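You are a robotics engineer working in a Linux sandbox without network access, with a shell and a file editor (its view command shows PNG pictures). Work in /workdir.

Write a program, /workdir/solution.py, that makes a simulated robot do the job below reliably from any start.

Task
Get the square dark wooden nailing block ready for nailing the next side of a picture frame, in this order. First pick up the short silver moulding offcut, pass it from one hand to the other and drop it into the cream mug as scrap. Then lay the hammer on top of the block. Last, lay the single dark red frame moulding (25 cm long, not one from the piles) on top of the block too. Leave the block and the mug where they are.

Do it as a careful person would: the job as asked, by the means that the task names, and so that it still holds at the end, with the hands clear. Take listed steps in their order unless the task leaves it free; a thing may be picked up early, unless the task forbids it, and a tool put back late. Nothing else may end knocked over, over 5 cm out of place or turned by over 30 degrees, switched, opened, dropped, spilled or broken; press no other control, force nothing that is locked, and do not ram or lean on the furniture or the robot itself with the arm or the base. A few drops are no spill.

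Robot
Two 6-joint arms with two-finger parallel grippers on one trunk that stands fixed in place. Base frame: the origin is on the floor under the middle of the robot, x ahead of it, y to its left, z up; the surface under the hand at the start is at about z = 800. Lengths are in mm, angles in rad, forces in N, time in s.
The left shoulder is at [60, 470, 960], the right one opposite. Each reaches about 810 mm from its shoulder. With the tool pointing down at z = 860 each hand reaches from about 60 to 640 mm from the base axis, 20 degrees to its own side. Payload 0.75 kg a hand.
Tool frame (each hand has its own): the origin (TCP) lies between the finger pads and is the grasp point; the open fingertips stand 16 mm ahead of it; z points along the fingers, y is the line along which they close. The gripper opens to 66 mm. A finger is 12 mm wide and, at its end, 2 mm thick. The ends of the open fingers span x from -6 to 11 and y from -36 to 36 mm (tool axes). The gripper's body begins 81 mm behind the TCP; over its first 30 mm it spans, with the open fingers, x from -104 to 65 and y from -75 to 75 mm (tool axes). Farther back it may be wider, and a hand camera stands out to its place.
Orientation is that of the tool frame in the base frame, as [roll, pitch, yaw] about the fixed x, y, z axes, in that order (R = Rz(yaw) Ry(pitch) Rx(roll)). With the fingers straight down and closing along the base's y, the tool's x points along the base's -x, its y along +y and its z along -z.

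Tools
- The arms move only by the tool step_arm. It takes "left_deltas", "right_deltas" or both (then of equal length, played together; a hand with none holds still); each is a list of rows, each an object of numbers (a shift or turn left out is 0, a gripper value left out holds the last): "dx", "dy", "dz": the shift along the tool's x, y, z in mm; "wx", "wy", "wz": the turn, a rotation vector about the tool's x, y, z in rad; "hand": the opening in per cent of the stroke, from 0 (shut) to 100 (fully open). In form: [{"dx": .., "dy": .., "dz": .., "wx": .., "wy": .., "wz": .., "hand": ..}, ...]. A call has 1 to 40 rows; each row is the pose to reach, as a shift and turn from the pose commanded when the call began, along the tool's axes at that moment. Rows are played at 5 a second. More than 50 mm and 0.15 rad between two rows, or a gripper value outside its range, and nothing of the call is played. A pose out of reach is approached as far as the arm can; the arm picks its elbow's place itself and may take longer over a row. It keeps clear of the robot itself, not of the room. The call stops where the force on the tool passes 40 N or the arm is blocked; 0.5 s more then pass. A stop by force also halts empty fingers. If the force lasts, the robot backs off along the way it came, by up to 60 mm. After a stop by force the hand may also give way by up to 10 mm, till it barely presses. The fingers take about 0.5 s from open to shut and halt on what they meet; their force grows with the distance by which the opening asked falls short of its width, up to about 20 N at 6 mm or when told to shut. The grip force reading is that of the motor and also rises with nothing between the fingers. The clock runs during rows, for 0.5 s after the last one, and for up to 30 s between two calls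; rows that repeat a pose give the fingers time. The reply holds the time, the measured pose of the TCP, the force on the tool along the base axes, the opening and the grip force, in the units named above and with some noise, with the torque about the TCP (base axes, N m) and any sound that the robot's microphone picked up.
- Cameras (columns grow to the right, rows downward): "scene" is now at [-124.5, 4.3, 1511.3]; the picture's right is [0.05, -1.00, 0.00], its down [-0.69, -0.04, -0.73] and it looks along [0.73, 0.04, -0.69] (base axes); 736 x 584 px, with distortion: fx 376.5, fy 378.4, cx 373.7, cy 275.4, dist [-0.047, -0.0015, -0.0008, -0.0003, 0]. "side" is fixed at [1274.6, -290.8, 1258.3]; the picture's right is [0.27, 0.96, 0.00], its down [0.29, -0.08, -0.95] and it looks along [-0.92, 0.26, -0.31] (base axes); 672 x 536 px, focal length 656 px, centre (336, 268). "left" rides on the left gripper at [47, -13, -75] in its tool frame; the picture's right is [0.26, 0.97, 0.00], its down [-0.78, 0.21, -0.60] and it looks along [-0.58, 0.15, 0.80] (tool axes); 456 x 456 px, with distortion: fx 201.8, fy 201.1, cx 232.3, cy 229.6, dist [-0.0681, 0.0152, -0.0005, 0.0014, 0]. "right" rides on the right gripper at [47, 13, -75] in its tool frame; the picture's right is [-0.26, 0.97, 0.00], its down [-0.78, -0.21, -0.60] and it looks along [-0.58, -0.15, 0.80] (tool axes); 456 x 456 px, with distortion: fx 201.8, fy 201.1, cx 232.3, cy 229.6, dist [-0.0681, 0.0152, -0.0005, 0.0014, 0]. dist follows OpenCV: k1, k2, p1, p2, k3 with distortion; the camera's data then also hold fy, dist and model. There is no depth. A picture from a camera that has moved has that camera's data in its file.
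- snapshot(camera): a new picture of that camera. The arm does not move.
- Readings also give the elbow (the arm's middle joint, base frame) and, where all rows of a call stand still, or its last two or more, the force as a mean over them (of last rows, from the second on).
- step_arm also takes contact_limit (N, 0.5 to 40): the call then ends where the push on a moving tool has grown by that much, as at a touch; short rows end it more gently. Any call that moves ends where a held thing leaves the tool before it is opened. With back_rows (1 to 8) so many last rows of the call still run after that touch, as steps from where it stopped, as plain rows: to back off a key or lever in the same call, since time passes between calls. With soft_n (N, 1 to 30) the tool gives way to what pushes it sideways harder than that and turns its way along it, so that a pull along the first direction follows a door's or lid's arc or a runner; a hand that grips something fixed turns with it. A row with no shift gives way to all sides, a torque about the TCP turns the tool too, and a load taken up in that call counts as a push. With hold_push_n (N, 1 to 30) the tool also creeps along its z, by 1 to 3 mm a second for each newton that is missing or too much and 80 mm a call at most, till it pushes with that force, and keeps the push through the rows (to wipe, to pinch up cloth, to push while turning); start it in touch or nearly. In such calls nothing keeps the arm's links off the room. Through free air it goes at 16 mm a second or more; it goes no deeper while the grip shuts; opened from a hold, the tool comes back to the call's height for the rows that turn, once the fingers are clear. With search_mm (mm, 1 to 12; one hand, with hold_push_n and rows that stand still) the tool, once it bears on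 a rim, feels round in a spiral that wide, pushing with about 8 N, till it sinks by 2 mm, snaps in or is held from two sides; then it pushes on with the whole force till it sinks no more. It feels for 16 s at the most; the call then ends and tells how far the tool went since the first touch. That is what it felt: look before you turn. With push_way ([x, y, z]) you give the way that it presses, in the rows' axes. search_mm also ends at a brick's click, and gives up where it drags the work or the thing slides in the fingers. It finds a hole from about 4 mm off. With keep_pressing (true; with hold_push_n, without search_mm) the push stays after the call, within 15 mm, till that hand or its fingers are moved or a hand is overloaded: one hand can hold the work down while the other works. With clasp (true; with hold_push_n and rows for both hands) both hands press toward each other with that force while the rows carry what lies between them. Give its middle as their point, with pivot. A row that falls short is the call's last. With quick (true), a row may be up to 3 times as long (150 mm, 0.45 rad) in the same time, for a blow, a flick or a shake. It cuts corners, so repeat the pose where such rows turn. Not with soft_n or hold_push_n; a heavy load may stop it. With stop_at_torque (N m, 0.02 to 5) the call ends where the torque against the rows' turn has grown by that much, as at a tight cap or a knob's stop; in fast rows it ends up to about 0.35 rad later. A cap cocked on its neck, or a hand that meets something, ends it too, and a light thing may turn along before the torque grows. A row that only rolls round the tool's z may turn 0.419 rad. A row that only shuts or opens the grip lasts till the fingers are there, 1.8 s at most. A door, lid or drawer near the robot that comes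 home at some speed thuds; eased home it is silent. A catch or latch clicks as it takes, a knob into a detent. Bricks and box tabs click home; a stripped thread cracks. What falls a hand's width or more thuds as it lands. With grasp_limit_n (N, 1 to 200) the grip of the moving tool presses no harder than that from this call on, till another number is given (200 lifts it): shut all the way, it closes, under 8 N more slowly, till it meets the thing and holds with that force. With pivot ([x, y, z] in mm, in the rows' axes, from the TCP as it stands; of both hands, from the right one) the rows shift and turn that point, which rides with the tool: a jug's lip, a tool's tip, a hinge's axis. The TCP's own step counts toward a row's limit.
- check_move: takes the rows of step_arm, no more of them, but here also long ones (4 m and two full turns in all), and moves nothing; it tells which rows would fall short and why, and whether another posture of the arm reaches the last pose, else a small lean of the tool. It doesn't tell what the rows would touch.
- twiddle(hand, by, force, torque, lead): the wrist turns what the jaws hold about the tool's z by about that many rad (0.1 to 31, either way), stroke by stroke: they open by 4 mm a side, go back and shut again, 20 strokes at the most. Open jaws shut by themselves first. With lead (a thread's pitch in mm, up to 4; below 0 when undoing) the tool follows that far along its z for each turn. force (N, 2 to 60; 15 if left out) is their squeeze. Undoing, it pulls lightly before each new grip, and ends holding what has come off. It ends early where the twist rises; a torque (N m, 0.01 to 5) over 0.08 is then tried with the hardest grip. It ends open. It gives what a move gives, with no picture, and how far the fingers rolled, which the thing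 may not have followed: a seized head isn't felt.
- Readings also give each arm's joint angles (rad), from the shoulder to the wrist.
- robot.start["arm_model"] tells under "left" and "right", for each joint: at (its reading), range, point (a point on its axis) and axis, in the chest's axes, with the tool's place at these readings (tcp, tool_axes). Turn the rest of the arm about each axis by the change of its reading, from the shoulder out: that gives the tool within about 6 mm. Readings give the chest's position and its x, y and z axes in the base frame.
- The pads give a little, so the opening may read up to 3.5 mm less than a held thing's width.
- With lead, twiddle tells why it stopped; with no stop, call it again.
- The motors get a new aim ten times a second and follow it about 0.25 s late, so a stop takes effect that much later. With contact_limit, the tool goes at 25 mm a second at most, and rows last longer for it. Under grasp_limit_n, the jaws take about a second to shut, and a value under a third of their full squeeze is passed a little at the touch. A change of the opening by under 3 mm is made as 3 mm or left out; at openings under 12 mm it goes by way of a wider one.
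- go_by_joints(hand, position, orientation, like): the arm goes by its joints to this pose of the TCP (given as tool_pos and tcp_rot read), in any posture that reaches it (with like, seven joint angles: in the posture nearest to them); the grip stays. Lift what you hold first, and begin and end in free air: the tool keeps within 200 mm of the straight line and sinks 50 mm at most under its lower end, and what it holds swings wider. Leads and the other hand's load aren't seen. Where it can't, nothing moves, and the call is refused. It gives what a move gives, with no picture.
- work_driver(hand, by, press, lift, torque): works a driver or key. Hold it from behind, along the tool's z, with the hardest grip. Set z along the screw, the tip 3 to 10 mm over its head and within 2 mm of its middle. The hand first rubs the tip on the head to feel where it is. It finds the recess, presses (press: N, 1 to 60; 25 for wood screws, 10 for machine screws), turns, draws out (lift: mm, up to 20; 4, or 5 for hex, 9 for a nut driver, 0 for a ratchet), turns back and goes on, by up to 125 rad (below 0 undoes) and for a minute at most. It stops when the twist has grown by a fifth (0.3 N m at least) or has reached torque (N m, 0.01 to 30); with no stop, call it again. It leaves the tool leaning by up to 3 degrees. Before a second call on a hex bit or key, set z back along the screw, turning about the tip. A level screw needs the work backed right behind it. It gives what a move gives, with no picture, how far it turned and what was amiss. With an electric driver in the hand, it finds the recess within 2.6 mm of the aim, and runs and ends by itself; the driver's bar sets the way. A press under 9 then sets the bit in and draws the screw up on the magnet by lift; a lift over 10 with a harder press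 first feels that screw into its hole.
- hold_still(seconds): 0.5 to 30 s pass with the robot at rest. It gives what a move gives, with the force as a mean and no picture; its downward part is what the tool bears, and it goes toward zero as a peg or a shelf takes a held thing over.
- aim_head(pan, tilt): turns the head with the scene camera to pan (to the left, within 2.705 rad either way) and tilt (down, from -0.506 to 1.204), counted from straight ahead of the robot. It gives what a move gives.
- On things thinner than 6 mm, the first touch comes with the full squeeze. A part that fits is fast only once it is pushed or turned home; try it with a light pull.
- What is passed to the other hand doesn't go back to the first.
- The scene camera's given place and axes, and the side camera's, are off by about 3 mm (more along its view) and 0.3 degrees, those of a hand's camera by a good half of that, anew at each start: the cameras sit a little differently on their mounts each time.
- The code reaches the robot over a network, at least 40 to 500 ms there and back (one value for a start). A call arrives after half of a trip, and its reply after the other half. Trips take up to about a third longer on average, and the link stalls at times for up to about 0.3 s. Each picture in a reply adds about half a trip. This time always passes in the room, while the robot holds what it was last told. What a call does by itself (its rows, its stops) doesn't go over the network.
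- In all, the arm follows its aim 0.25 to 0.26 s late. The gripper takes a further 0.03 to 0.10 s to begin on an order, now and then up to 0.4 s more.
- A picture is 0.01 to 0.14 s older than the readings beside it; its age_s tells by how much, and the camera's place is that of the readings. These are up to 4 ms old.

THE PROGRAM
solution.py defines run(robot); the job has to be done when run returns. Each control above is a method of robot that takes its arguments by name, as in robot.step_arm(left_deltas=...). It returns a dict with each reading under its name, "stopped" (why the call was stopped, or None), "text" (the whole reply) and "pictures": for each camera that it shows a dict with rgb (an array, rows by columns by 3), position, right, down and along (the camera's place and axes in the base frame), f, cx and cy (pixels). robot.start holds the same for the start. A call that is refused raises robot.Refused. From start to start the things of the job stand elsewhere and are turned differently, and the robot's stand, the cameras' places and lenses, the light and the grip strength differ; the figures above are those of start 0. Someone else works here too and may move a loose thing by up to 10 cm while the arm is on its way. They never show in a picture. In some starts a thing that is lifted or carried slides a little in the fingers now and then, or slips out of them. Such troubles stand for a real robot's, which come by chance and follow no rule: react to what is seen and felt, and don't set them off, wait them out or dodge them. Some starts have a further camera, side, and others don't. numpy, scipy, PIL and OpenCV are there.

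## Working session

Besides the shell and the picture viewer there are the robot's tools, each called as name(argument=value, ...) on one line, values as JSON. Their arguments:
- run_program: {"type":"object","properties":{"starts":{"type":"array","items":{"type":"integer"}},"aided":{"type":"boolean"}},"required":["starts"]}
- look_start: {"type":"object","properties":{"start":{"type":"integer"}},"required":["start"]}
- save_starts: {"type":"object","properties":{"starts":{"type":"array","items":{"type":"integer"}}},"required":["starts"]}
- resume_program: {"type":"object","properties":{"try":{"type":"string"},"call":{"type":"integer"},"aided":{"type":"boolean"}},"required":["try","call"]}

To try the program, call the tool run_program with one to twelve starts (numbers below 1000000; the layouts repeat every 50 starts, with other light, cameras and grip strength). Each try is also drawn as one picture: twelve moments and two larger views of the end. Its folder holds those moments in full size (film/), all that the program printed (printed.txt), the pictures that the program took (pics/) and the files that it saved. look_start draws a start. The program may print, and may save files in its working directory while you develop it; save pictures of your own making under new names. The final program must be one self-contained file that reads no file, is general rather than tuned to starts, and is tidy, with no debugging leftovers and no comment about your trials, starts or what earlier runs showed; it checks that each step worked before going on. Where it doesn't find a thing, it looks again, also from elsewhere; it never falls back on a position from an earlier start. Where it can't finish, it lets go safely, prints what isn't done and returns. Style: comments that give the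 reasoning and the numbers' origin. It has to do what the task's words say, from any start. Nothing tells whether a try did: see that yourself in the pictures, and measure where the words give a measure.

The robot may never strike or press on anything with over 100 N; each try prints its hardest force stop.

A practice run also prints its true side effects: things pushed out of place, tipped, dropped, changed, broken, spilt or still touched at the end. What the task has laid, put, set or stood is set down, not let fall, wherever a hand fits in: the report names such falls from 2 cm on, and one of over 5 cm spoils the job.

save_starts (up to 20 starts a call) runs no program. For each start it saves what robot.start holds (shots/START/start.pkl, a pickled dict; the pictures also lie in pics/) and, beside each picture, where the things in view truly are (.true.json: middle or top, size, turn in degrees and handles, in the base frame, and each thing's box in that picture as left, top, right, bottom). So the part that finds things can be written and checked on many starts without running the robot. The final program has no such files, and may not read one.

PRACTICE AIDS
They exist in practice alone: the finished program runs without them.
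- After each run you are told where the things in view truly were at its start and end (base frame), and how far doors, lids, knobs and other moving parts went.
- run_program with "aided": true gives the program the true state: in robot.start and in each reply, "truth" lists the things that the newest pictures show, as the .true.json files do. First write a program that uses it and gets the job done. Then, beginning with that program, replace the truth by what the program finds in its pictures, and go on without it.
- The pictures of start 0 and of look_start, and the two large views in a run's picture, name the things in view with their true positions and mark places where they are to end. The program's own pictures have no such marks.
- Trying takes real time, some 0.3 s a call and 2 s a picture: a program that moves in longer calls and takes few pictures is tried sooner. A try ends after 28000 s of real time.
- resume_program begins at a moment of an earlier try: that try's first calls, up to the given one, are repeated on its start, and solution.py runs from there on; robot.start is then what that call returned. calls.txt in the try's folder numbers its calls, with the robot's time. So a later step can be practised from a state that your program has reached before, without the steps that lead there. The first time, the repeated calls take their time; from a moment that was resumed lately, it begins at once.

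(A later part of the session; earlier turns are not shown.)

```bash
cd /workdir && ls && wc -l p/*.py && cat p/a_head.py p/b_things.py
```

```text
build.py
calls.py
crop.py
data.py
ed.py
fr.py
geo.py
gf.py
lg.py
mont.py
nlib.py
old
p
pics
pr.py
runs
sh.py
shots
solution.py
src
start0
t1.py
t10.py
t11.py
t12.py
t13.py
t14.py
t15.py
t2.py
t3.py
t4.py
t5.py
t6.py
t7.py
t8.py
t9.py
tab.py
tplan.py
tr.py
u1.py
u2.py
u3.py
u4.py
u5.py
v
vlib.py
  115 p/a_head.py
   86 p/b_things.py
  194 p/c_seeing.py
  126 p/d_bench.py
  184 p/e_arms.py
  145 p/f_plan.py
  358 p/g_job.py
   72 p/z_dev.py
 1280 total
"""Gets the nailing block ready: the offcut goes from hand to hand into the mug, then the hammer and
the red moulding are laid on the block.

Things are found by fitting their outlines to the scene picture. The hands truly lie a centimetre or two
from where they are read, so every grip, the hand-over and the drop are corrected with the camera of the hand
that does them, and heights are found by touch. Each step is checked and, if need be, done again from
wherever the thing then lies. Lengths are in mm and angles in rad, in the base frame unless said otherwise.
"""
from collections import namedtuple
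from itertools import product

import cv2
import numpy as np
from scipy.optimize import linprog
from scipy.spatial import cKDTree
from scipy.spatial.transform import Rotation


class Setback(Exception):
    """A step went wrong and is worth another try."""


class Lost(Exception):
    """A thing shows in no view."""


# ---------------------------------------------------------------------------------------------- geometry

UP = np.array([0.0, 0.0, 1.0])
FINGERS_DOWN = np.diag([-1.0, 1.0, -1.0])


class Pose:
    """A frame: its origin p and its axes, the columns of R."""

    def __init__(self, p, R):
        self.p, self.R = np.asarray(p, float), R

    def __matmul__(self, other):
        return Pose(self.p + self.R @ other.p, self.R @ other.R)

    def inv(self):
        return Pose(-self.R.T @ self.p, self.R.T)

    def apply(self, points):
        return np.asarray(points, float) @ self.R.T + self.p

    def shifted(self, by):
        return Pose(self.p + by, self.R)

    def raised(self, height):
        return self.shifted(height * UP)

    def backed(self, distance):
        return self.shifted(-distance * self.R[:, 2])

    def turned(self, R, pivot):
        return Pose(pivot + R @ (self.p - pivot), R @ self.R)

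    @property
    def yaw(self):
        return np.arctan2(self.R[1, 0], self.R[0, 0])


def turn(axis, angle):
    return Rotation.from_euler(axis, angle).as_matrix()


def spin(vector):
    return Rotation.from_rotvec(vector).as_matrix()


def flat(point, yaw):
    return Pose(point, turn('z', yaw))


def tool_axes(yaw, pitch=0.0, roll=0.0):
    """Fingers down and closing across the heading yaw; pitch swings their tips toward that heading."""
    return turn('z', yaw) @ turn('x', roll) @ turn('y', -pitch) @ FINGERS_DOWN


def is_level(pose):
    """Whether one of the frame's axes is upright, within 3 degrees."""
    return np.abs(pose.R[2]).max() > np.cos(0.05)


def heading(yaw):
    return np.array([np.cos(yaw), np.sin(yaw), 0.0])


def wrap(angle):
    return (angle + np.pi) % (2 * np.pi) - np.pi


def unit(v):
    return v / np.maximum(np.linalg.norm(v, axis=-1, keepdims=True), 1e-9)


def excess(value, limit):
    return np.maximum(value - limit, 0)


def steps(limit, step):
    """Evenly spaced values from -limit to limit."""
    return step * np.arange(-(limit // step), limit // step + 1)


def box(xs, ys, zs):
    """All combinations of the coordinates: the corners of a box, or a grid."""
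    return np.stack(np.meshgrid(xs, ys, zs), -1).reshape(-1, 3).astype(float)


def ring(radius, z, count=24):
    return np.array([radius * heading(a) + z * UP for a in np.linspace(0, 2 * np.pi, count, endpoint=False)])


# ------------------------------------------------------------------------------------------------ things
# Sizes are those of the things themselves, in their own frames.

TABLE = 800.0
BLOCK_HEIGHT, BLOCK_HALF_WIDTH = 30.0, 100.0
BLOCK_NEAR, BLOCK_FENCE, BLOCK_FAR = -115.0, 118.0, 133.0    # the top's near edge and its fence, 7 mm high
BLOCK_TOP = TABLE + BLOCK_HEIGHT
MUG_RADIUS, MUG_HEIGHT, MUG_HANDLE = 39.0, 95.0, 38.0
MUG_RIM = TABLE + MUG_HEIGHT

# A way to lie still: the roll about the length, the height of the middle, the width that the fingers read.
Rest = namedtuple('Rest', 'roll height width')


class Shape:
    """A thing as convex parts.

    Its colours are weights for log red, green and blue under which it is darker than the table and than the
    block's top. Differences of logarithms do not depend on a camera's brightness or colour cast.
    """

    def __init__(self, name, parts, colour, colour_on_block=None):
        self.name, self.parts = name, parts
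        self.colour, self.colour_on_block = np.float32(colour), np.float32(colour_on_block or colour)


class Stick(Shape):
    """A long thing along x that is gripped across, near its balance; spine points stand in for its bulk."""

    def __init__(self, name, parts, colour, colour_on_block, rests, balance=0.0, bulges=()):
        super().__init__(name, parts, colour, colour_on_block)
        self.rests, self.balance = rests, np.array([balance, 0, 0])
        self.opening = rests[0].width + 29    # leaves each finger more than the error after a close look
        self.half = max(part[:, 0].max() for part in parts)
        self.spine = np.vstack([box(np.linspace(-1, 1, 17) * (self.half - 5), (-6, 6), (-6, 6)), *bulges])

    def rest(self, pose):
        roll = np.arctan2(pose.R[2, 1], pose.R[2, 2])
        return min(self.rests, key=lambda rest: abs(wrap(rest.roll - roll)))

    def rolled(self, pose, rest):
        """The same place and heading, but lying another way."""
        now = self.rest(pose)
        return Pose(pose.p + (rest.height - now.height) * UP, pose.R @ turn('x', rest.roll - now.roll))


def moulding_parts(length):
    """The body and the lip of a 30 x 18 mm profile; both ends are mitred, so the outer face (-y) is longest."""
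    profiles = ([(-15, -9), (-15, 7.5), (-13, 9), (-4, 8.5), (5, 6.5), (9, 5), (9, -9)],
                [(5, -1.5), (5, 6.5), (9, 5), (15, 1.5), (15, -1.5)])
    return [np.array([(end * (length / 2 - 15 - y), y, z) for y, z in profile for end in (-1, 1)])
            for profile in profiles]


def hammer_parts():
    """The head, with the peen toward +y, and the oval handle."""
    head = np.vstack([box((-110, -89), (-40.5, 15), (-10.5, 10.5)), box((-101, -98), (46.5,), (-10.5, 10.5))])
    ovals = [np.c_[np.full(12, x), ring(1, 0, 12)[:, :2] * radii]
             for x, radii in ((-117, (8, 6.5)), (113, (12, 10)), (117, (9, 7)))]
    return [head, np.vstack(ovals)]


FACE_UP, ON_EDGE, FACE_DOWN = Rest(0.0, 9.0, 29.0), Rest(np.pi / 2, 15.0, 17.0), Rest(np.pi, 9.0, 29.0)
# Silver is less red and bluer than wood, the red moulding is dark in green, and the hammer's handle is darker
# than the table but only less red than the block. The hammer balances just behind its head.
OFFCUT = Stick('silver offcut', moulding_parts(100), (1, 0, -0.7), None, [FACE_UP, ON_EDGE, FACE_DOWN])
MOULDING = Stick('red moulding', moulding_parts(251), (-0.3, 0.8, 0), None, [FACE_UP, ON_EDGE, FACE_DOWN])
HAMMER = Stick('hammer', hammer_parts(), (0, 0, 0.6), (3, -3, 0), [Rest(0.0, 10.5, 17.0), Rest(np.pi, 10.5, 17.0)],
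               balance=-75.0, bulges=[box((-106, -93), (-38, -20, 20, 42), (0,))])
# The mug is found by its shaded mouth within the bright rim; the block's origin is the middle of its top.
MUG = Shape('mug', [ring(35.5, 0)], (0, 0, 1))
BLOCK = Shape('block', [box((BLOCK_NEAR, BLOCK_FAR), (-BLOCK_HALF_WIDTH, BLOCK_HALF_WIDTH), (-BLOCK_HEIGHT, 0)),
                        box((BLOCK_FENCE, BLOCK_FAR), (-BLOCK_HALF_WIDTH, BLOCK_HALF_WIDTH), (0, 7))], (0, 0, 0.6))

# A finger in sections: z, least and greatest x, and y outward from its pad, in the tool's frame. The second
# outline is generous and includes the knuckle, to mask a hand's own fingers in its camera.
FINGER = [[(16, -1.5, 8, 0.5, 2.5), (-30, -9.5, 14.5, 0.5, 21)]]
FINGER_MASK = [[(18, -3, 10, -1, 3), (-45, -15, 19, -1, 29), (-100, -18, 21, -2, 60)],
               [(-32, -14, 19, 14, 60), (-50, -14, 27, 12, 62), (-100, -14, 30, 12, 62)]]


def finger_parts(opening, outlines):
    return [np.vstack([box((x0, x1), side * (opening / 2 + np.array([y0, y1])), (z,)) for z, x0, x1, y0, y1 in sections])
            for sections in outlines for side in (-1, 1)]
```

```bash
cd /workdir && cat p/c_seeing.py p/d_bench.py
```

```text
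# ------------------------------------------------------------------------------------------------ seeing

def silhouette(part, eye):
    """The corners, edges and outward normals of a convex part's outline as seen from eye."""
    rays = unit(part - eye)
    widest = np.unravel_index(np.argmin(rays @ rays.T), (len(rays), len(rays)))
    ahead = unit(rays[widest[0]] + rays[widest[1]])
    across = np.linalg.svd(ahead[None])[2][1:]
    drawn = 1000 * rays @ across.T / np.maximum(rays @ ahead, 0.01)[:, None]
    corners = part[cv2.convexHull(drawn.astype(np.float32), returnPoints=False).ravel()]
    edges = np.roll(corners, -1, 0) - corners
    normals = unit(np.cross(edges, corners - eye))
    return corners, edges, normals * np.sign(np.sum(normals * (corners - part.mean(axis=0))))


def outline(parts, eye, count):
    """Points and normals on the joint outline of the parts, evenly spread as seen from eye."""
    hulls = [silhouette(part, eye) for part in parts]
    corners, edges, normals = (np.vstack(column) for column in zip(*hulls))
    ends = np.cumsum(np.linalg.norm(unit(corners + edges - eye) - unit(corners - eye), axis=1))
    places = np.interp((np.arange(count) + 0.5) / count * ends[-1], np.r_[0, ends], np.arange(len(ends) + 1))
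    index, share = places.astype(int), places % 1
    near, far = (np.linalg.norm(points - eye, axis=1)[index] for points in (corners, corners + edges))
    share = share * near / (share * near + (1 - share) * far)    # undoes the foreshortening along an edge
    points, normals = corners[index] + share[:, None] * edges[index], normals[index]
    covered = np.any([((points + normals - eye) @ hull[2].T < 0).all(axis=1) for hull in hulls], axis=0)
    return points[~covered], normals[~covered]


def sample(image, pixels):
    return cv2.remap(image, pixels.astype(np.float32), None, cv2.INTER_LINEAR, borderValue=np.nan)


def soften(contrast):
    """Levels contrasts off, so that a whole faint outline beats a few stark edges."""
    return contrast / (np.abs(contrast) + 0.1)


# quality: the share of the outline in view that shows as an edge; seen: the share in view; score ranks fits.
Fit = namedtuple('Fit', 'pose quality seen score')


class View:
    """A picture with its camera, and masks for what is hidden, what is the block's top and what may be a stick."""

    def __init__(self, picture):
        u, _, vt = np.linalg.svd(np.array([picture['right'], picture['down'], picture['along']], float).T)
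        self.pose = Pose(picture['position'], u @ vt)
        self.focal = (picture['f'], picture.get('fy', picture['f']))
        self.centre = (picture['cx'], picture['cy'])
        self.dist = [float(k) for k in picture.get('dist', np.zeros(5))]
        self.log = np.log(cv2.GaussianBlur(picture['rgb'].astype(np.float32), (0, 0), 0.7) + 10)    # +10 tames grain
        self.hidden = np.pad(np.zeros(np.subtract(self.log.shape[:2], 4), bool), 2, constant_values=True)
        self.on_block = np.zeros_like(self.hidden)
        self.likely = None

    def pixels(self, points):
        """Projects points given in the camera's frame, with OpenCV's distortion."""
        depth = np.maximum(points[..., 2], 1.0)
        x, y = points[..., 0] / depth, points[..., 1] / depth
        r2 = np.minimum(x * x + y * y, 4.0)    # the polynomial holds only within the picture
        k1, k2, p1, p2, k3 = self.dist
        radial = 1 + r2 * (k1 + r2 * (k2 + r2 * k3)) + 2 * (p1 * y + p2 * x)
        return np.stack([(x * radial + p2 * r2) * self.focal[0] + self.centre[0],
                         (y * radial + p1 * r2) * self.focal[1] + self.centre[1]], -1)

    def project(self, points):
        return self.pixels((points - self.pose.p) @ self.pose.R)

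    def pixel_size(self, point):
        return np.linalg.norm(point - self.pose.p) / self.focal[0]

    def mask(self, parts, pose):
        mask = np.zeros(self.hidden.shape, np.uint8)
        for part in parts:
            corners, edges, _ = silhouette(pose.apply(part), self.pose.p)
            points = corners[:, None] + np.linspace(0, 1, 12, endpoint=False)[:, None] * edges[:, None]
            cv2.fillPoly(mask, [np.clip(self.project(points.reshape(-1, 3)), -4000, 4000).round().astype(np.int32)], 1)
        return mask > 0

    def hide(self, parts, pose):
        self.hidden |= self.mask(parts, pose)

    def hide_balls(self, centres, radii):
        rows, columns = np.indices(self.hidden.shape)
        for centre, (x, y), radius in zip(centres, self.project(centres), radii):
            self.hidden |= np.hypot(columns - x, rows - y) < radius / self.pixel_size(centre)

    def mark_block(self, block, seam=7.0):
        """Tells the block's top from the table, and hides its sides and fence, whose edges would mislead."""
        inner, outer = BLOCK_HALF_WIDTH - seam, BLOCK_HALF_WIDTH + seam
        self.on_block = self.mask([box((BLOCK_NEAR + seam, BLOCK_FENCE - seam), (-inner, inner), (0,))], block)
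        whole = box((BLOCK_NEAR - seam, BLOCK_FAR + seam), (-outer, outer), (-BLOCK_HEIGHT, 7))
        self.hidden |= self.mask([whole], block) & ~self.on_block

    def compare(self, first, places):
        """A stick can only be where it lay in the first picture or where the picture has changed since.

        The head comes back to its aim only within a few pixels, so the first picture is shifted into line, and a
        shade counts as new only if no neighbouring pixel had it.
        """
        size, around = self.hidden.shape[::-1], np.ones((5, 5))
        (x, y), _ = cv2.phaseCorrelate(first.log.mean(axis=2), self.log.mean(axis=2), cv2.createHanningWindow(size, cv2.CV_32F))
        before = cv2.warpAffine(first.log, np.float32([[1, 0, x], [0, 1, y]]), size)
        change = np.maximum(self.log - cv2.dilate(before, around), cv2.erode(before, around) - self.log)
        likely = (change.max(axis=2) > 0.08) & ~self.hidden
        for stick, pose in places.items():
            likely |= self.mask(stick.parts, pose)
        self.likely = cv2.dilate(likely.astype(np.float32), np.ones((7, 7)))

    def is_likely(self, points):
        return np.ones(len(points), bool) if self.likely is None else sample(self.likely, self.project(points)[None])[0] > 0

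    def shades(self, shape, blur=0.01):
        """The picture weighted so that the shape is dark; NaN where hidden."""
        on_table, on_block = (cv2.GaussianBlur(self.log @ colour, (0, 0), blur)
                              for colour in (shape.colour, shape.colour_on_block))
        return np.where(self.hidden, np.nan, np.where(self.on_block, on_block, on_table)).astype(np.float32)

    def outline(self, shape, pose, count):
        return outline(shape.parts, pose.inv().apply(self.pose.p), count)

    def search(self, shape, poses, shifts, reach, keep=6):
        """Tries each pose at each shift, comparing the shades at reach inside and outside the outline.

        Returns the best few that differ from each other.
        """
        image = self.shades(shape, 0.4 * reach / self.pixel_size(poses[0].p))
        moves = (shifts @ self.pose.R).astype(np.float32)[:, None]
        found = []
        for pose in poses:
            points, normals = self.outline(shape, pose, 56)
            pairs = (self.pose.inv() @ pose).apply(np.vstack([points - reach * normals, points + reach * normals]))
            inside, outside = np.hsplit(sample(image, self.pixels(moves + pairs.astype(np.float32))), 2)
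            scores = np.nan_to_num(soften(outside - inside), nan=0.25).mean(axis=1)    # hidden: neither for nor against
            for _ in range(3):
                best = np.argmax(scores)
                found.append((scores[best], pose.shifted(shifts[best])))
                scores[np.linalg.norm(shifts - shifts[best], axis=1) < 25] = -1
        kept = []
        for _, pose in sorted(found, key=lambda item: -item[0]):
            if all(np.linalg.norm(pose.p - other.p) > 15 or np.trace(pose.R.T @ other.R) < 2.9 for other in kept):
                kept.append(pose)
                if len(kept) == keep:
                    break
        return kept

    def refine(self, shape, start, spread, reach, anchor=(0, 0, 0)):
        """Draws the outline to the nearest edges within reach, by robust least squares.

        spread is how far the pose may plausibly be off: three shifts, and three turns about the anchor.
        """
        image, pivot, spread = self.shades(shape), start.apply(anchor), np.array(spread, float)
        pixel = self.pixel_size(pivot)

        def posed(change):
            return start.turned(spin(change[3:] * spread[3:]), pivot).shifted(change[:3] * spread[:3])

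        def edges(pose, offsets):
            points, normals = self.outline(shape, pose, 200)
            at = self.project(pose.apply(points))
            tangents = np.cross(normals, unit(points - pose.inv().apply(self.pose.p)))
            outward = unit((self.project(pose.apply(points + 0.5 * tangents)) - at)[:, ::-1] * (1, -1))
            outward *= np.sign(np.sum(outward * (self.project(pose.apply(points + 0.5 * normals)) - at), 1))[:, None]
            lines, step = at[:, None] + offsets[:, None] * outward[:, None], 1.3 * outward[:, None]
            return points, at, outward, sample(image, lines + step) - sample(image, lines - step)

        change = np.zeros(6)
        for span in np.maximum(reach / pixel * np.array([1, 1, 0.7, 0.5, 0.3, 0.2]), 2.0):
            offsets = steps(span, 0.33)
            points, at, outward, contrast = edges(posed(change), offsets)
            strength = soften(np.nan_to_num(contrast) / 2) * (1 - 0.3 * (offsets / span) ** 2)
            gaps = offsets[strength.argmax(axis=1)]
            trust = np.maximum(strength.max(axis=1), 0) * ~np.isnan(contrast[:, len(offsets) // 2])
            slopes = np.array([np.sum((self.project(posed(change + nudge).apply(points)) - at) * outward, 1) / 0.02
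                               for nudge in 0.02 * np.eye(6)]).T
            step = np.zeros(6)
            for _ in range(6):
                weights = 0.3 * trust / (1 + ((gaps - slopes @ step) / (0.3 * span)) ** 2)
                step = np.linalg.solve(slopes.T * weights @ slopes + np.eye(6), slopes.T @ (weights * gaps) - change)
            change += step
        contrast = edges(posed(change), np.array([-1, 0, 1]) * max(0.7, 0.6 / pixel))[3].max(axis=1)
        seen, contrast = np.mean(~np.isnan(contrast)), contrast[~np.isnan(contrast)]
        if len(contrast) < 12:
            return Fit(start, 0.0, 0.0, 0.0)
        quality = np.clip(contrast / 0.12, -1, 1).mean()    # a step of 12 % is well above grain and wood figure
        score = seen * (quality + 0.3 * soften(contrast).mean()) + 0.6 * (1 - seen) - 0.002 * change @ change
        return Fit(posed(change), quality, seen, score)


def best_of(fits):
    return max(fits, key=lambda fit: fit.score)


# ------------------------------------------------------------------------------------------------- bench

WORK_AREA = ((480, 0), (310, 580))    # the middle and half size of what the hands reach of the table
ON_A_SURFACE = (6, 6, 1, 0.01, 0.01, 0.1)    # a lying thing can only be off in x, y and yaw


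class Bench:
    """Where the things were last known to be."""

    def __init__(self):
        self.where = {}
        self.carried = set()

    def depth_on_block(self, points):
        """How far inside the edges of the block's top each point is; negative outside."""
        x, y, _ = np.moveaxis(self.where[BLOCK].inv().apply(points), -1, 0)
        return np.minimum(np.minimum(x - BLOCK_NEAR, BLOCK_FAR - x), BLOCK_HALF_WIDTH - np.abs(y))

    def come_to_rest(self, stick, point, yaw, rest):
        """The stick's pose with its weight as low as table and block allow; it may lean on the block's edge."""
        level = Pose([*point[:2], TABLE + rest.height], turn('z', yaw) @ turn('x', rest.roll))
        spine, balance = level.apply(stick.spine), level.apply(stick.balance)
        lifted = self.depth_on_block(spine) > 4
        if not lifted.any():
            return level
        levers = np.c_[np.ones(len(spine)), spine[:, :2] - balance[:2]]
        rise, *slopes = linprog([1, 0, 0], -levers, -BLOCK_HEIGHT * lifted, bounds=[(0, None), (-0.6, 0.6), (-0.6, 0.6)]).x
        return level.turned(spin(np.arctan([slopes[1], -slopes[0], 0])), balance).raised(rise)

    def lies_on_block(self, stick):
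        """Whether it lies level on the top, with its middle and its weight a finger's width inside the edges."""
        pose = self.where[stick]
        return is_level(pose) and self.depth_on_block(pose.apply([np.zeros(3), stick.balance])).min() > 15

    def gap_to_block(self, points):
        local = self.where[BLOCK].inv().apply(points)
        return np.min([np.linalg.norm(local - np.clip(local, part.min(axis=0), part.max(axis=0)), axis=1)
                       for part in BLOCK.parts], axis=0)

    def gap_to_mug(self, points):
        """The offcut may stand above the rim, and the handle is allowed for on all sides."""
        across = np.linalg.norm(points[:, :2] - self.where[MUG].p[:2], axis=1)
        return np.min([np.hypot(excess(across, radius), excess(points[:, 2], top)) for radius, top in
                       ((MUG_RADIUS + 4, MUG_RIM + 15), (MUG_RADIUS + MUG_HANDLE, MUG_RIM - 12))], axis=0)

    def gap_to_others(self, points, stick):
        spines = [self.where[other].apply(other.spine) for other in (OFFCUT, HAMMER, MOULDING)
                  if other in self.where and other is not stick]
        return cKDTree(np.vstack(spines)).query(points)[0] - 9 if spines else np.full(points.shape[:-1], np.inf)

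    def locate(self, view, shape, region=WORK_AREA):
        """Notes where the shape is found in the region; returns whether it is."""
        fits = (self.fit_stick if isinstance(shape, Stick) else self.fit_upright)(view, shape, *region)
        fits = [fit for fit in fits if fit.seen > 0.4 and fit.quality > self.least_quality(view, shape, fit.pose)]
        if fits:
            self.where[shape] = best_of(fits).pose
        return bool(fits)

    def least_quality(self, view, shape, pose):
        """On the table a whole outline shows. Against the block's grain and chips part of it is lost, most of all
        the wooden handle's; there less is asked if a change in the picture backs the fit.
        """
        if not isinstance(shape, Stick):
            return 0.75
        if self.depth_on_block(pose.apply(shape.spine)).max() < 0:
            return 0.82
        return (0.55 if shape is HAMMER else 0.7) - 0.15 * (view.likely is not None)

    def mask(self, view, shape):
        if shape is BLOCK:
            view.mark_block(self.where[BLOCK])
        elif shape is MUG:
            view.hide([np.vstack([ring(MUG_RADIUS + 3, 0), ring(MUG_RADIUS + 3, -MUG_HEIGHT)])], self.where[MUG])
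        else:
            view.hide(shape.parts, self.where[shape])

    def fit_upright(self, view, shape, middle, span):
        if shape in self.where:    # others move a thing by 10 cm at most
            middle, span = self.where[shape].p, (130, 130)
        if shape is BLOCK:    # it stands with its fence toward the back
            poses, cell = [flat([*middle[:2], BLOCK_TOP], yaw) for yaw in steps(0.5, 0.1)], 8
        else:
            poses, cell = [flat([*middle[:2], MUG_RIM], 0)], 3
        shifts = box(steps(span[0], cell), steps(span[1], cell), (0,))
        return [view.refine(shape, pose, ON_A_SURFACE, 8)
                for part in np.array_split(shifts, 3) for pose in view.search(shape, poses, part, cell, keep=3)]

    def fit_stick(self, view, stick, middle, span):
        # The steps in yaw and place keep the stick's ends within the search's reach.
        yaws = np.linspace(0, 2 * np.pi, int(stick.half / 2), endpoint=False)
        middle, shifts = np.r_[middle[:2], TABLE + 10], box(steps(span[0], 6), steps(span[1], 6), (0,))
        shifts = shifts[view.is_likely(middle + shifts)]
        if not len(shifts):
            return []
        fits = []
        poses = [flat(middle, yaw) for yaw in yaws]
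        starts = view.search(stick, poses, shifts, 5.5, keep=8)
        if stick in self.where:    # a faint outline near its last place must not be crowded out by stark ones
            near = shifts[np.linalg.norm((middle + shifts - self.where[stick].p)[:, :2], axis=1) < 110]
            starts += view.search(stick, poses, near, 5.5, keep=4) if len(near) else []
        for found in starts:
            ends = found.apply([(-stick.half, 0, 0), (stick.half, 0, 0)])
            for rest in stick.rests:
                fit = view.refine(stick, self.rest_in_line(view.pose.p, stick, ends, rest), ON_A_SURFACE, 8)
                pose = self.come_to_rest(stick, fit.pose.p, fit.pose.yaw, rest)
                if view.is_likely(pose.apply(stick.spine)).mean() > 0.75:
                    fits.append(fit._replace(pose=pose, score=fit.score - self.doubt(stick, pose)))
        return fits

    def doubt(self, stick, pose):
        """Unless a picture clearly says so, a stick has not rolled over, swung round, gone far or climbed the block."""
        last = self.where.get(stick, flat(pose.p, pose.yaw))
        return (0.04 * (stick.rest(pose) is not stick.rest(last)) + 0.06 * (np.cos(pose.yaw - last.yaw) < 0)
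                + 0.2 * (np.linalg.norm(pose.p - last.p) > 200)
                + 0.3 * (pose.p[2] > TABLE + 20 and stick not in self.carried))

    def rest_in_line(self, eye, stick, ends, rest):
        """A picture gives only the rays to a stick's ends; the heights come from what it would rest on there."""
        for _ in range(3):
            along = ends[1] - ends[0]
            pose = self.come_to_rest(stick, ends.mean(axis=0), np.arctan2(along[1], along[0]), rest)
            heights = pose.apply([(-stick.half, 0, 0), (stick.half, 0, 0)])[:, 2]
            ends = eye + (ends - eye) * ((heights - eye[2]) / (ends[:, 2] - eye[2]))[:, None]
        return pose
```

```bash
cd /workdir && cat p/e_arms.py
```

```text
# -------------------------------------------------------------------------------------------------- arms

UPPER_ARM, FOREARM, WRIST_TO_TCP = 305.8, 300.0, 200.0    # between the joints of the arm model
MAX_STRETCH = 590.0    # shoulder to wrist, a little short of a straight elbow
STROKE, FINGERTIP, PAD_X = 66.0, 16.0, 3.0    # the pads' middle lies 3 mm along the tool's x


class Arm:
    def __init__(self, rig, side):
        self.rig, self.side = rig, side
        start = rig.robot.start
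        self.shoulder = np.add(start['chest position'], start['arm_model'][side]['point'][1])
        self.outward = np.sign(self.shoulder[1])
        self.park = Pose([330, 470 * self.outward, 1080], tool_axes(0))    # clear of the scene camera's view
        self.load, self.held, self.load_width = None, None, None    # the thing, its pose in the tool, its width

    @property
    def pose(self):
        reading = self.rig.reading
        return Pose(reading[self.side + '_tool_pos'], turn('xyz', reading[self.side + '_tcp_rot']))

    @property
    def width(self):
        return self.rig.reading[self.side + '_gripper_width']

    def wrist(self, pose):
        return pose.backed(WRIST_TO_TCP).p

    def stretch(self, pose):
        return np.linalg.norm(self.wrist(pose) - self.shoulder)

    def azimuth(self, pose):
        x, y, _ = self.wrist(pose) - self.shoulder
        return np.arctan2(y, x)

    def elbow(self, pose):
        stretch = self.stretch(pose)
        cosine = (UPPER_ARM ** 2 + stretch ** 2 - FOREARM ** 2) / (2 * UPPER_ARM * stretch)
        rise = np.arcsin((self.wrist(pose) - self.shoulder)[2] / stretch) + np.arccos(np.clip(cosine, -1, 1))
        return self.shoulder + UPPER_ARM * (np.cos(rise) * heading(self.azimuth(pose)) + np.sin(rise) * UP)

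    def wrist_bend(self, pose):
        return np.arccos(np.clip(unit(self.wrist(pose) - self.elbow(pose)) @ pose.R[:, 2], -1, 1))

    def balls(self, pose, opening):
        """Centres and radii of balls that fill the camera, the gripper's body, the fingers and the forearm."""
        balls = [(47, 0, -75, 24), (-80, 0, -103, 28), (0, 0, -165, 35)] + [(0, y, -118, 30) for y in steps(78, 39)]
        for z, beyond_pad, radius in ((11, 1, 5), (-4, 4, 7), (-22, 8, 11), (-45, 14, 17), (-72, 20, 22)):
            balls += [(PAD_X, side * (opening / 2 + beyond_pad), z, radius) for side in (-1, 1)]
        balls = np.array(balls)
        forearm = np.linspace(self.wrist(pose), self.elbow(pose), 7)
        return np.vstack([pose.apply(balls[:, :3]), forearm]), np.r_[balls[:, 3], np.full(7, 36)]

    def within_reach(self, pose):
        x, y, z = self.wrist(pose) - self.shoulder
        return pose.shifted(-excess(np.hypot(x, y), np.sqrt(MAX_STRETCH ** 2 - z ** 2)) * heading(self.azimuth(pose)))

    def lean_and_yaw(self, pose):
        """The tool's lean from straight down and its yaw, counted so that no path crosses the last joint's stop."""
        lean = unit(np.cross(-UP, pose.R[:, 2])) * np.arccos(np.clip(-pose.R[2, 2], -1, 1))
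        yaw, azimuth = Pose(pose.p, spin(-lean) @ pose.R @ FINGERS_DOWN).yaw, self.azimuth(pose)
        return np.r_[lean, azimuth + wrap(yaw - azimuth)]

    def path(self, start, goal, count):
        """Poses on the straight way, eased in and out."""
        first, last = self.lean_and_yaw(start), self.lean_and_yaw(goal)
        poses = []
        for share in (1 - np.cos(np.pi * np.arange(1, count + 1) / count)) / 2:
            angles = first + share * (last - first)
            poses.append(self.within_reach(Pose(start.p + share * (goal.p - start.p), spin(angles[:3]) @ tool_axes(angles[3]))))
        return poses

    def rows_needed(self, goal, step):
        """Easing makes the fastest row 1.6 times the mean, which keeps it under 50 mm and 0.15 rad."""
        swing = np.linalg.norm(self.lean_and_yaw(goal) - self.lean_and_yaw(self.pose))
        return int(np.ceil(max(np.linalg.norm(goal.p - self.pose.p) / step, swing / 0.075, 1)))

    def move(self, goal, step=25.0, opening=None):
        self.rig.move({self: goal}, step, opening)

    def settle(self, goal):
        """Friction leaves the tool short of its aim; asking for what is still missing takes that up."""
        for _ in range(3):
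            off = self.within_reach(goal).inv() @ self.pose
            if np.linalg.norm(off.p) < 2.5 and Rotation.from_matrix(off.R).magnitude() < 0.02:
                return
            self.move(goal)

    def sink(self, goal, step=12.0):
        """Lowers the tool in steps until it bears on something or reaches goal; returns whether it bears.

        At long reach friction reads as up to 40 N along the arm, which would trip a contact limit, and the tool
        may stick for 30 mm of command. Upward, friction reads under 9 N, so a touch is told by that push alone.
        """
        for _ in range(20):
            push, left = self.rig.reading[self.side + '_wrist_force'][2], self.pose.p[2] - goal.p[2]
            if push > 11 or left < 3:
                break
            self.move(goal.raised(left - min(step, 17 - push, left + 4)), 12)
        return push > 11

    def fingers(self, opening):
        self.rig.call('step_arm', **{self.side + '_deltas': [{'hand': per_cent(opening)}] * 2})

    def take_load(self, stick, held):
        self.load, self.held, self.load_width = stick, held, self.width

    def release(self, gap=18.0):
        self.load = None
        self.fingers(self.width + gap)


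def per_cent(opening):
    return float(np.clip(100 * opening / STROKE, 0, 100))


def row(shift, opening):
    values = np.r_[shift.p, Rotation.from_matrix(shift.R).as_rotvec()]
    numbers = dict(zip(('dx', 'dy', 'dz', 'wx', 'wy', 'wz'), map(float, values)))
    return numbers if opening is None else {**numbers, 'hand': per_cent(opening)}


class Rig:
    """The robot with its latest readings."""

    def __init__(self, robot, bench):
        self.robot, self.bench, self.reading = robot, bench, robot.start
        self.arms = Arm(self, 'left'), Arm(self, 'right')

    def call(self, name, **arguments):
        """Makes a call, then checks that the hands still hold what they held."""
        try:
            self.reading = getattr(self.robot, name)(**arguments)
        except self.robot.Refused as refusal:
            raise Setback(f'refused: {refusal}')
        for arm in self.arms:
            stick = arm.load
            if stick and abs(arm.width - arm.load_width) > 7:
                self.bench.where[stick] = arm.pose @ arm.held
                arm.load_width = arm.width
                if arm.width < 8:
                    arm.load = None
                raise Setback(f'the {stick.name} slipped in the {arm.side} hand')

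    def view(self, camera):
        view = View(self.robot.snapshot(camera=camera)['pictures'][camera])
        for arm in self.arms:
            if camera == arm.side:
                view.hide(finger_parts(arm.width, FINGER_MASK), arm.pose)
            elif camera == 'scene':    # the balls are grown by the error of the readings
                centres, radii = arm.balls(arm.pose, arm.width)
                view.hide_balls(centres, radii + 15)
        return view

    def move(self, goals, step=25.0, opening=None):
        """Moves the arms to their goals at step mm a row.

        Near full stretch friction alone can read as the 40 N that stop a call; there the move is taken up again.
        """
        for _ in range(4):
            if self.play(goals, step, opening):
                return
            if max(arm.stretch(arm.pose) for arm in goals) < 560:
                break
        raise Setback(self.reading['stopped'])

    def play(self, goals, step, opening):
        """Rows count from the measured pose but are added to the commanded one, so what makes up for sag is kept."""
        count = max(arm.rows_needed(goal, step) for arm, goal in goals.items())
        paths = {arm: [arm.pose] + arm.path(arm.pose, goal, count) for arm, goal in goals.items()}
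        for first in range(0, count, 36):
            deltas = {}
            for arm, path in paths.items():
                rows = [row(path[first].inv() @ pose, opening) for pose in path[first + 1:first + 37]]
                deltas[arm.side + '_deltas'] = rows + rows[-1:]
            self.call('step_arm', **deltas)
            if self.reading['stopped']:
                return False
        for arm, path in paths.items():
            if np.linalg.norm(arm.pose.p - path[-1].p) > 55:    # more than friction explains
                raise Setback(f'the {arm.side} arm fell short')
        return True
```

```bash
cd /workdir && cat p/f_plan.py
```

```text
# ---------------------------------------------------------------------------------------------- planning
# Choices are ranked by a cost in which 10 is about a mild lean of the tool and 100 is likely trouble.

PITCHES = np.radians(np.arange(0, 41, 5))    # beyond 40 degrees the hand's camera comes down on the thing
CARRY = 50.0    # above the block's top: a hanging hammer head clears it, and what slips has not far to fall


class Grip(namedtuple('Grip', 'along way pitch roll')):
    """Where on a stick's length the pads close, which way the hand heads along it (1 or -1), and how it leans."""

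    def tool(self, stick, pose):
        """The tool's pose at the stick, with the lowest corner of the open fingers level with its underside."""
        rest, x = stick.rest(pose), self.way * pose.R[:, 0]
        y = unit(np.cross(UP, x))
        lean = tool_axes(0, self.pitch, self.roll)
        corners = box((PAD_X - 5, PAD_X + 5), np.array([-0.5, 0.5]) * stick.opening, (FINGERTIP,)) @ lean.T
        pads = lean @ (PAD_X, 0, FINGERTIP - 9)
        frame = Pose(pose.apply([self.along, 0, 0]), np.c_[x, y, np.cross(x, y)])
        return frame @ Pose([-pads[0], -pads[1], -rest.height - corners[:, 2].min()], lean)

    def above(self, stick, place):
        """Where the way down onto place begins.

        A pinch is a weak hinge. Where the hammer's head is behind the fingers it can sag until it hangs, and would
        jam if lowered straight; coming down at a slant from the head's side lays it flat again.
        """
        slant = 45.0 if stick is HAMMER and self.way > 0 else 0.0
        return self.tool(stick, place).shifted(CARRY * UP - slant * place.R[:, 0])

    def cost(self):
        pitch, roll = np.degrees([self.pitch, self.roll])
        return 0.25 * pitch + 0.5 * abs(roll) + 0.06 * roll ** 2


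def stretch_cost(stretch):
    return 5 * excess(stretch, MAX_STRETCH - 4) + 0.2 * excess(stretch, 560)


def posture_cost(arm, tool):
    """Keeps off a straight elbow, a straight wrist and the stops of the last two joints (2.2 and 3.05 rad)."""
    twist, bend = abs(arm.lean_and_yaw(tool)[3] - arm.azimuth(tool)), arm.wrist_bend(tool)
    return (stretch_cost(arm.stretch(tool)) + 2 * twist + 60 * excess(twist, 2.0)
            + 150 * excess(0.35, bend) + 300 * excess(bend, 2.0))


def tool_cost(bench, arm, stick, tool, opening):
    """Posture and nearness to other things. It is judged 10 mm up, as the fingertips are meant to touch down."""
    centres, radii = arm.balls(tool.raised(10), opening)
    gaps = ((bench.gap_to_mug(centres), 25), (bench.gap_to_block(centres), 8), (bench.gap_to_others(centres, stick), 12))
    return posture_cost(arm, tool.raised(20)) + sum(3 * excess(wanted, (gap - radii).min()) for gap, wanted in gaps)


def pick_options(bench, arm, stick, pitches=PITCHES, behind=0.0):
    """For each way round and pitch, the cost and the grip with the best roll; behind sets the pads back."""
    pose = bench.where[stick]
    rolls = np.radians(steps(24 if stick is HAMMER else 16, 4))    # only the handle is round enough for more
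    for way, pitch in product((1, -1), pitches):
        # The more the fingers lean, the farther from the hammer's head they must close.
        along = stick.balance[0] - way * behind + (1 + 15 * pitch) * (stick is HAMMER)
        grips = [Grip(along, way, pitch, roll) for roll in rolls]
        yield min((grip.cost() + tool_cost(bench, arm, stick, grip.tool(stick, pose), stick.opening), grip) for grip in grips)


def places_on_block(bench, stick, rest):
    """Poses for the stick on the block's top, best first, with their costs.

    Both things are about as long as the top, so they lie side by side: the hammer in the right half, where the
    right hand reaches, and the moulding in the left.
    """
    if stick is HAMMER:
        options = box(steps(70, 5), np.arange(-65, 0, 5), np.radians(np.arange(0, 360, 5)))
    else:
        options = box(np.arange(-50, -15, 5), np.arange(35, 75, 5), np.radians(np.r_[steps(15, 5), 180 + steps(15, 5)]))
    middles, yaws = options[:, :2], options[:, 2:]
    spine = stick.spine @ turn('x', rest.roll).T
    x = middles[:, :1] + np.cos(yaws) * spine[:, 0] - np.sin(yaws) * spine[:, 1]
    y = middles[:, 1:] + np.sin(yaws) * spine[:, 0] + np.cos(yaws) * spine[:, 1]
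    inside = np.minimum(x - BLOCK_NEAR, BLOCK_HALF_WIDTH - np.abs(y))
    middle_inside = np.minimum(middles[:, 0] - BLOCK_NEAR, BLOCK_HALF_WIDTH - np.abs(middles[:, 1]))
    cost = 0.3 * excess(6, inside.min(axis=1)) + 0.6 * excess(55, middle_inside)
    if stick is HAMMER:    # the head lies wholly on the top; only the handle's end may bear on the fence
        head = spine[:, 0] < stick.balance[0]
        cost += 3 * excess(6, inside[:, head].min(axis=1)) + 3 * excess(x[:, head].max(axis=1), BLOCK_FENCE - 22)
        cost += 15 * (x.max(axis=1) > BLOCK_FENCE - 17) + 2 * excess(y.max(axis=1), 10)
    else:
        cost += 2 * excess(x.max(axis=1), BLOCK_FENCE - 30)
    block = bench.where[BLOCK]
    cost += 1.5 * excess(35, bench.gap_to_others(block.apply(np.stack([x, y, 0 * x + 10], -1)), stick).min(axis=1))
    best = np.argsort(cost)[:1500]
    return [block @ Pose([*middles[i], rest.height], turn('z', yaws[i, 0]) @ turn('x', rest.roll)) for i in best], cost[best]


Transfer = namedtuple('Transfer', 'cost arm grip release place')


def plan_transfer(bench, arms, stick):
    """Chooses arm, grip and place together, since near full reach one lean has to serve both ends."""
    rest = stick.rest(bench.where[stick])
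    places, place_costs = places_on_block(bench, stick, rest)
    origins, axes = np.array([place.p for place in places]), np.array([place.R for place in places])
    plans = []
    for arm in arms:
        for pick_cost, grip in pick_options(bench, arm, stick):
            # A roll that only the pick needs can be given up: the thing then rocks level as it is set down.
            for roll in {grip.roll, grip.roll / 2, 0.0}:
                release = grip._replace(roll=roll)
                tool = places[0].inv() @ release.tool(stick, places[0]).raised(20)
                stretches = np.linalg.norm(origins + axes @ arm.wrist(tool) - arm.shoulder, axis=1)
                for i in np.argsort(place_costs + stretch_cost(stretches))[:5]:
                    cost = tool_cost(bench, arm, stick, release.tool(stick, places[i]), rest.width + 18)
                    centres, radii = arm.balls(release.above(stick, places[i]), rest.width)
                    cost += 3 * excess(20, (bench.gap_to_mug(centres) - radii).min())
                    cost += pick_cost + place_costs[i] + 40 * abs(grip.roll - roll)
                    plans.append(Transfer(cost, arm, grip, release, places[i]))
    return min(plans, key=lambda plan: plan.cost)



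Pull = namedtuple('Pull', 'cost arm tool opening drag')


def plan_pull(bench, arms, stick):
    """How to draw a far stick closer over the table: gripped anywhere, or else hooked with shut fingers."""
    pose = bench.where[stick]
    spine, balance = pose.apply(stick.spine), pose.apply(stick.balance)
    arm = min(arms, key=lambda arm: np.linalg.norm(balance - arm.shoulder))
    x, y, _ = balance - arm.shoulder
    azimuth = np.arctan2(y, x)
    holds = [(30 * abs(roll) + 0.05 * abs(along), Grip(along, way, PITCHES[-1], roll).tool(stick, pose), stick.opening)
             for along, way, roll in product(steps(80, 20), (1, -1), np.radians(steps(24, 8)))
             if stick is not HAMMER or along > stick.balance[0]]
    # A hook needs room beside the stick, and far from its balance it would only turn it.
    tips = (spine + 32 * heading(azimuth)) * (1, 1, 0) + (TABLE + 5) * UP
    holds += [(20 + 0.5 * np.linalg.norm(tip - balance), Pose(tip, tool_axes(azimuth, PITCHES[-1])).backed(FINGERTIP), 0)
              for tip in tips[cKDTree(spine).query(tips)[0] > 20]]
    _, tool, opening = min(holds, key=lambda hold: hold[0] + tool_cost(bench, arm, stick, *hold[1:]))
    pulls = []
    for swerve, length in product(steps(0.6, 0.3), (70, 100, 130)):
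        drag = -length * heading(azimuth + swerve)
        swept = np.vstack([spine + share * drag for share in (0.33, 0.67, 1)])
        gaps = bench.gap_to_mug(swept), bench.gap_to_block(swept), bench.gap_to_others(swept, stick)
        cost = tool_cost(bench, arm, stick, tool.shifted(drag), opening) + sum(2 * excess(30, gap.min()) for gap in gaps)
        pulls.append(Pull(cost + 0.3 * excess(np.hypot(x + drag[0], y + drag[1]), 540), arm, tool, opening, drag))
    return min(pulls, key=lambda pull: pull.cost)
```

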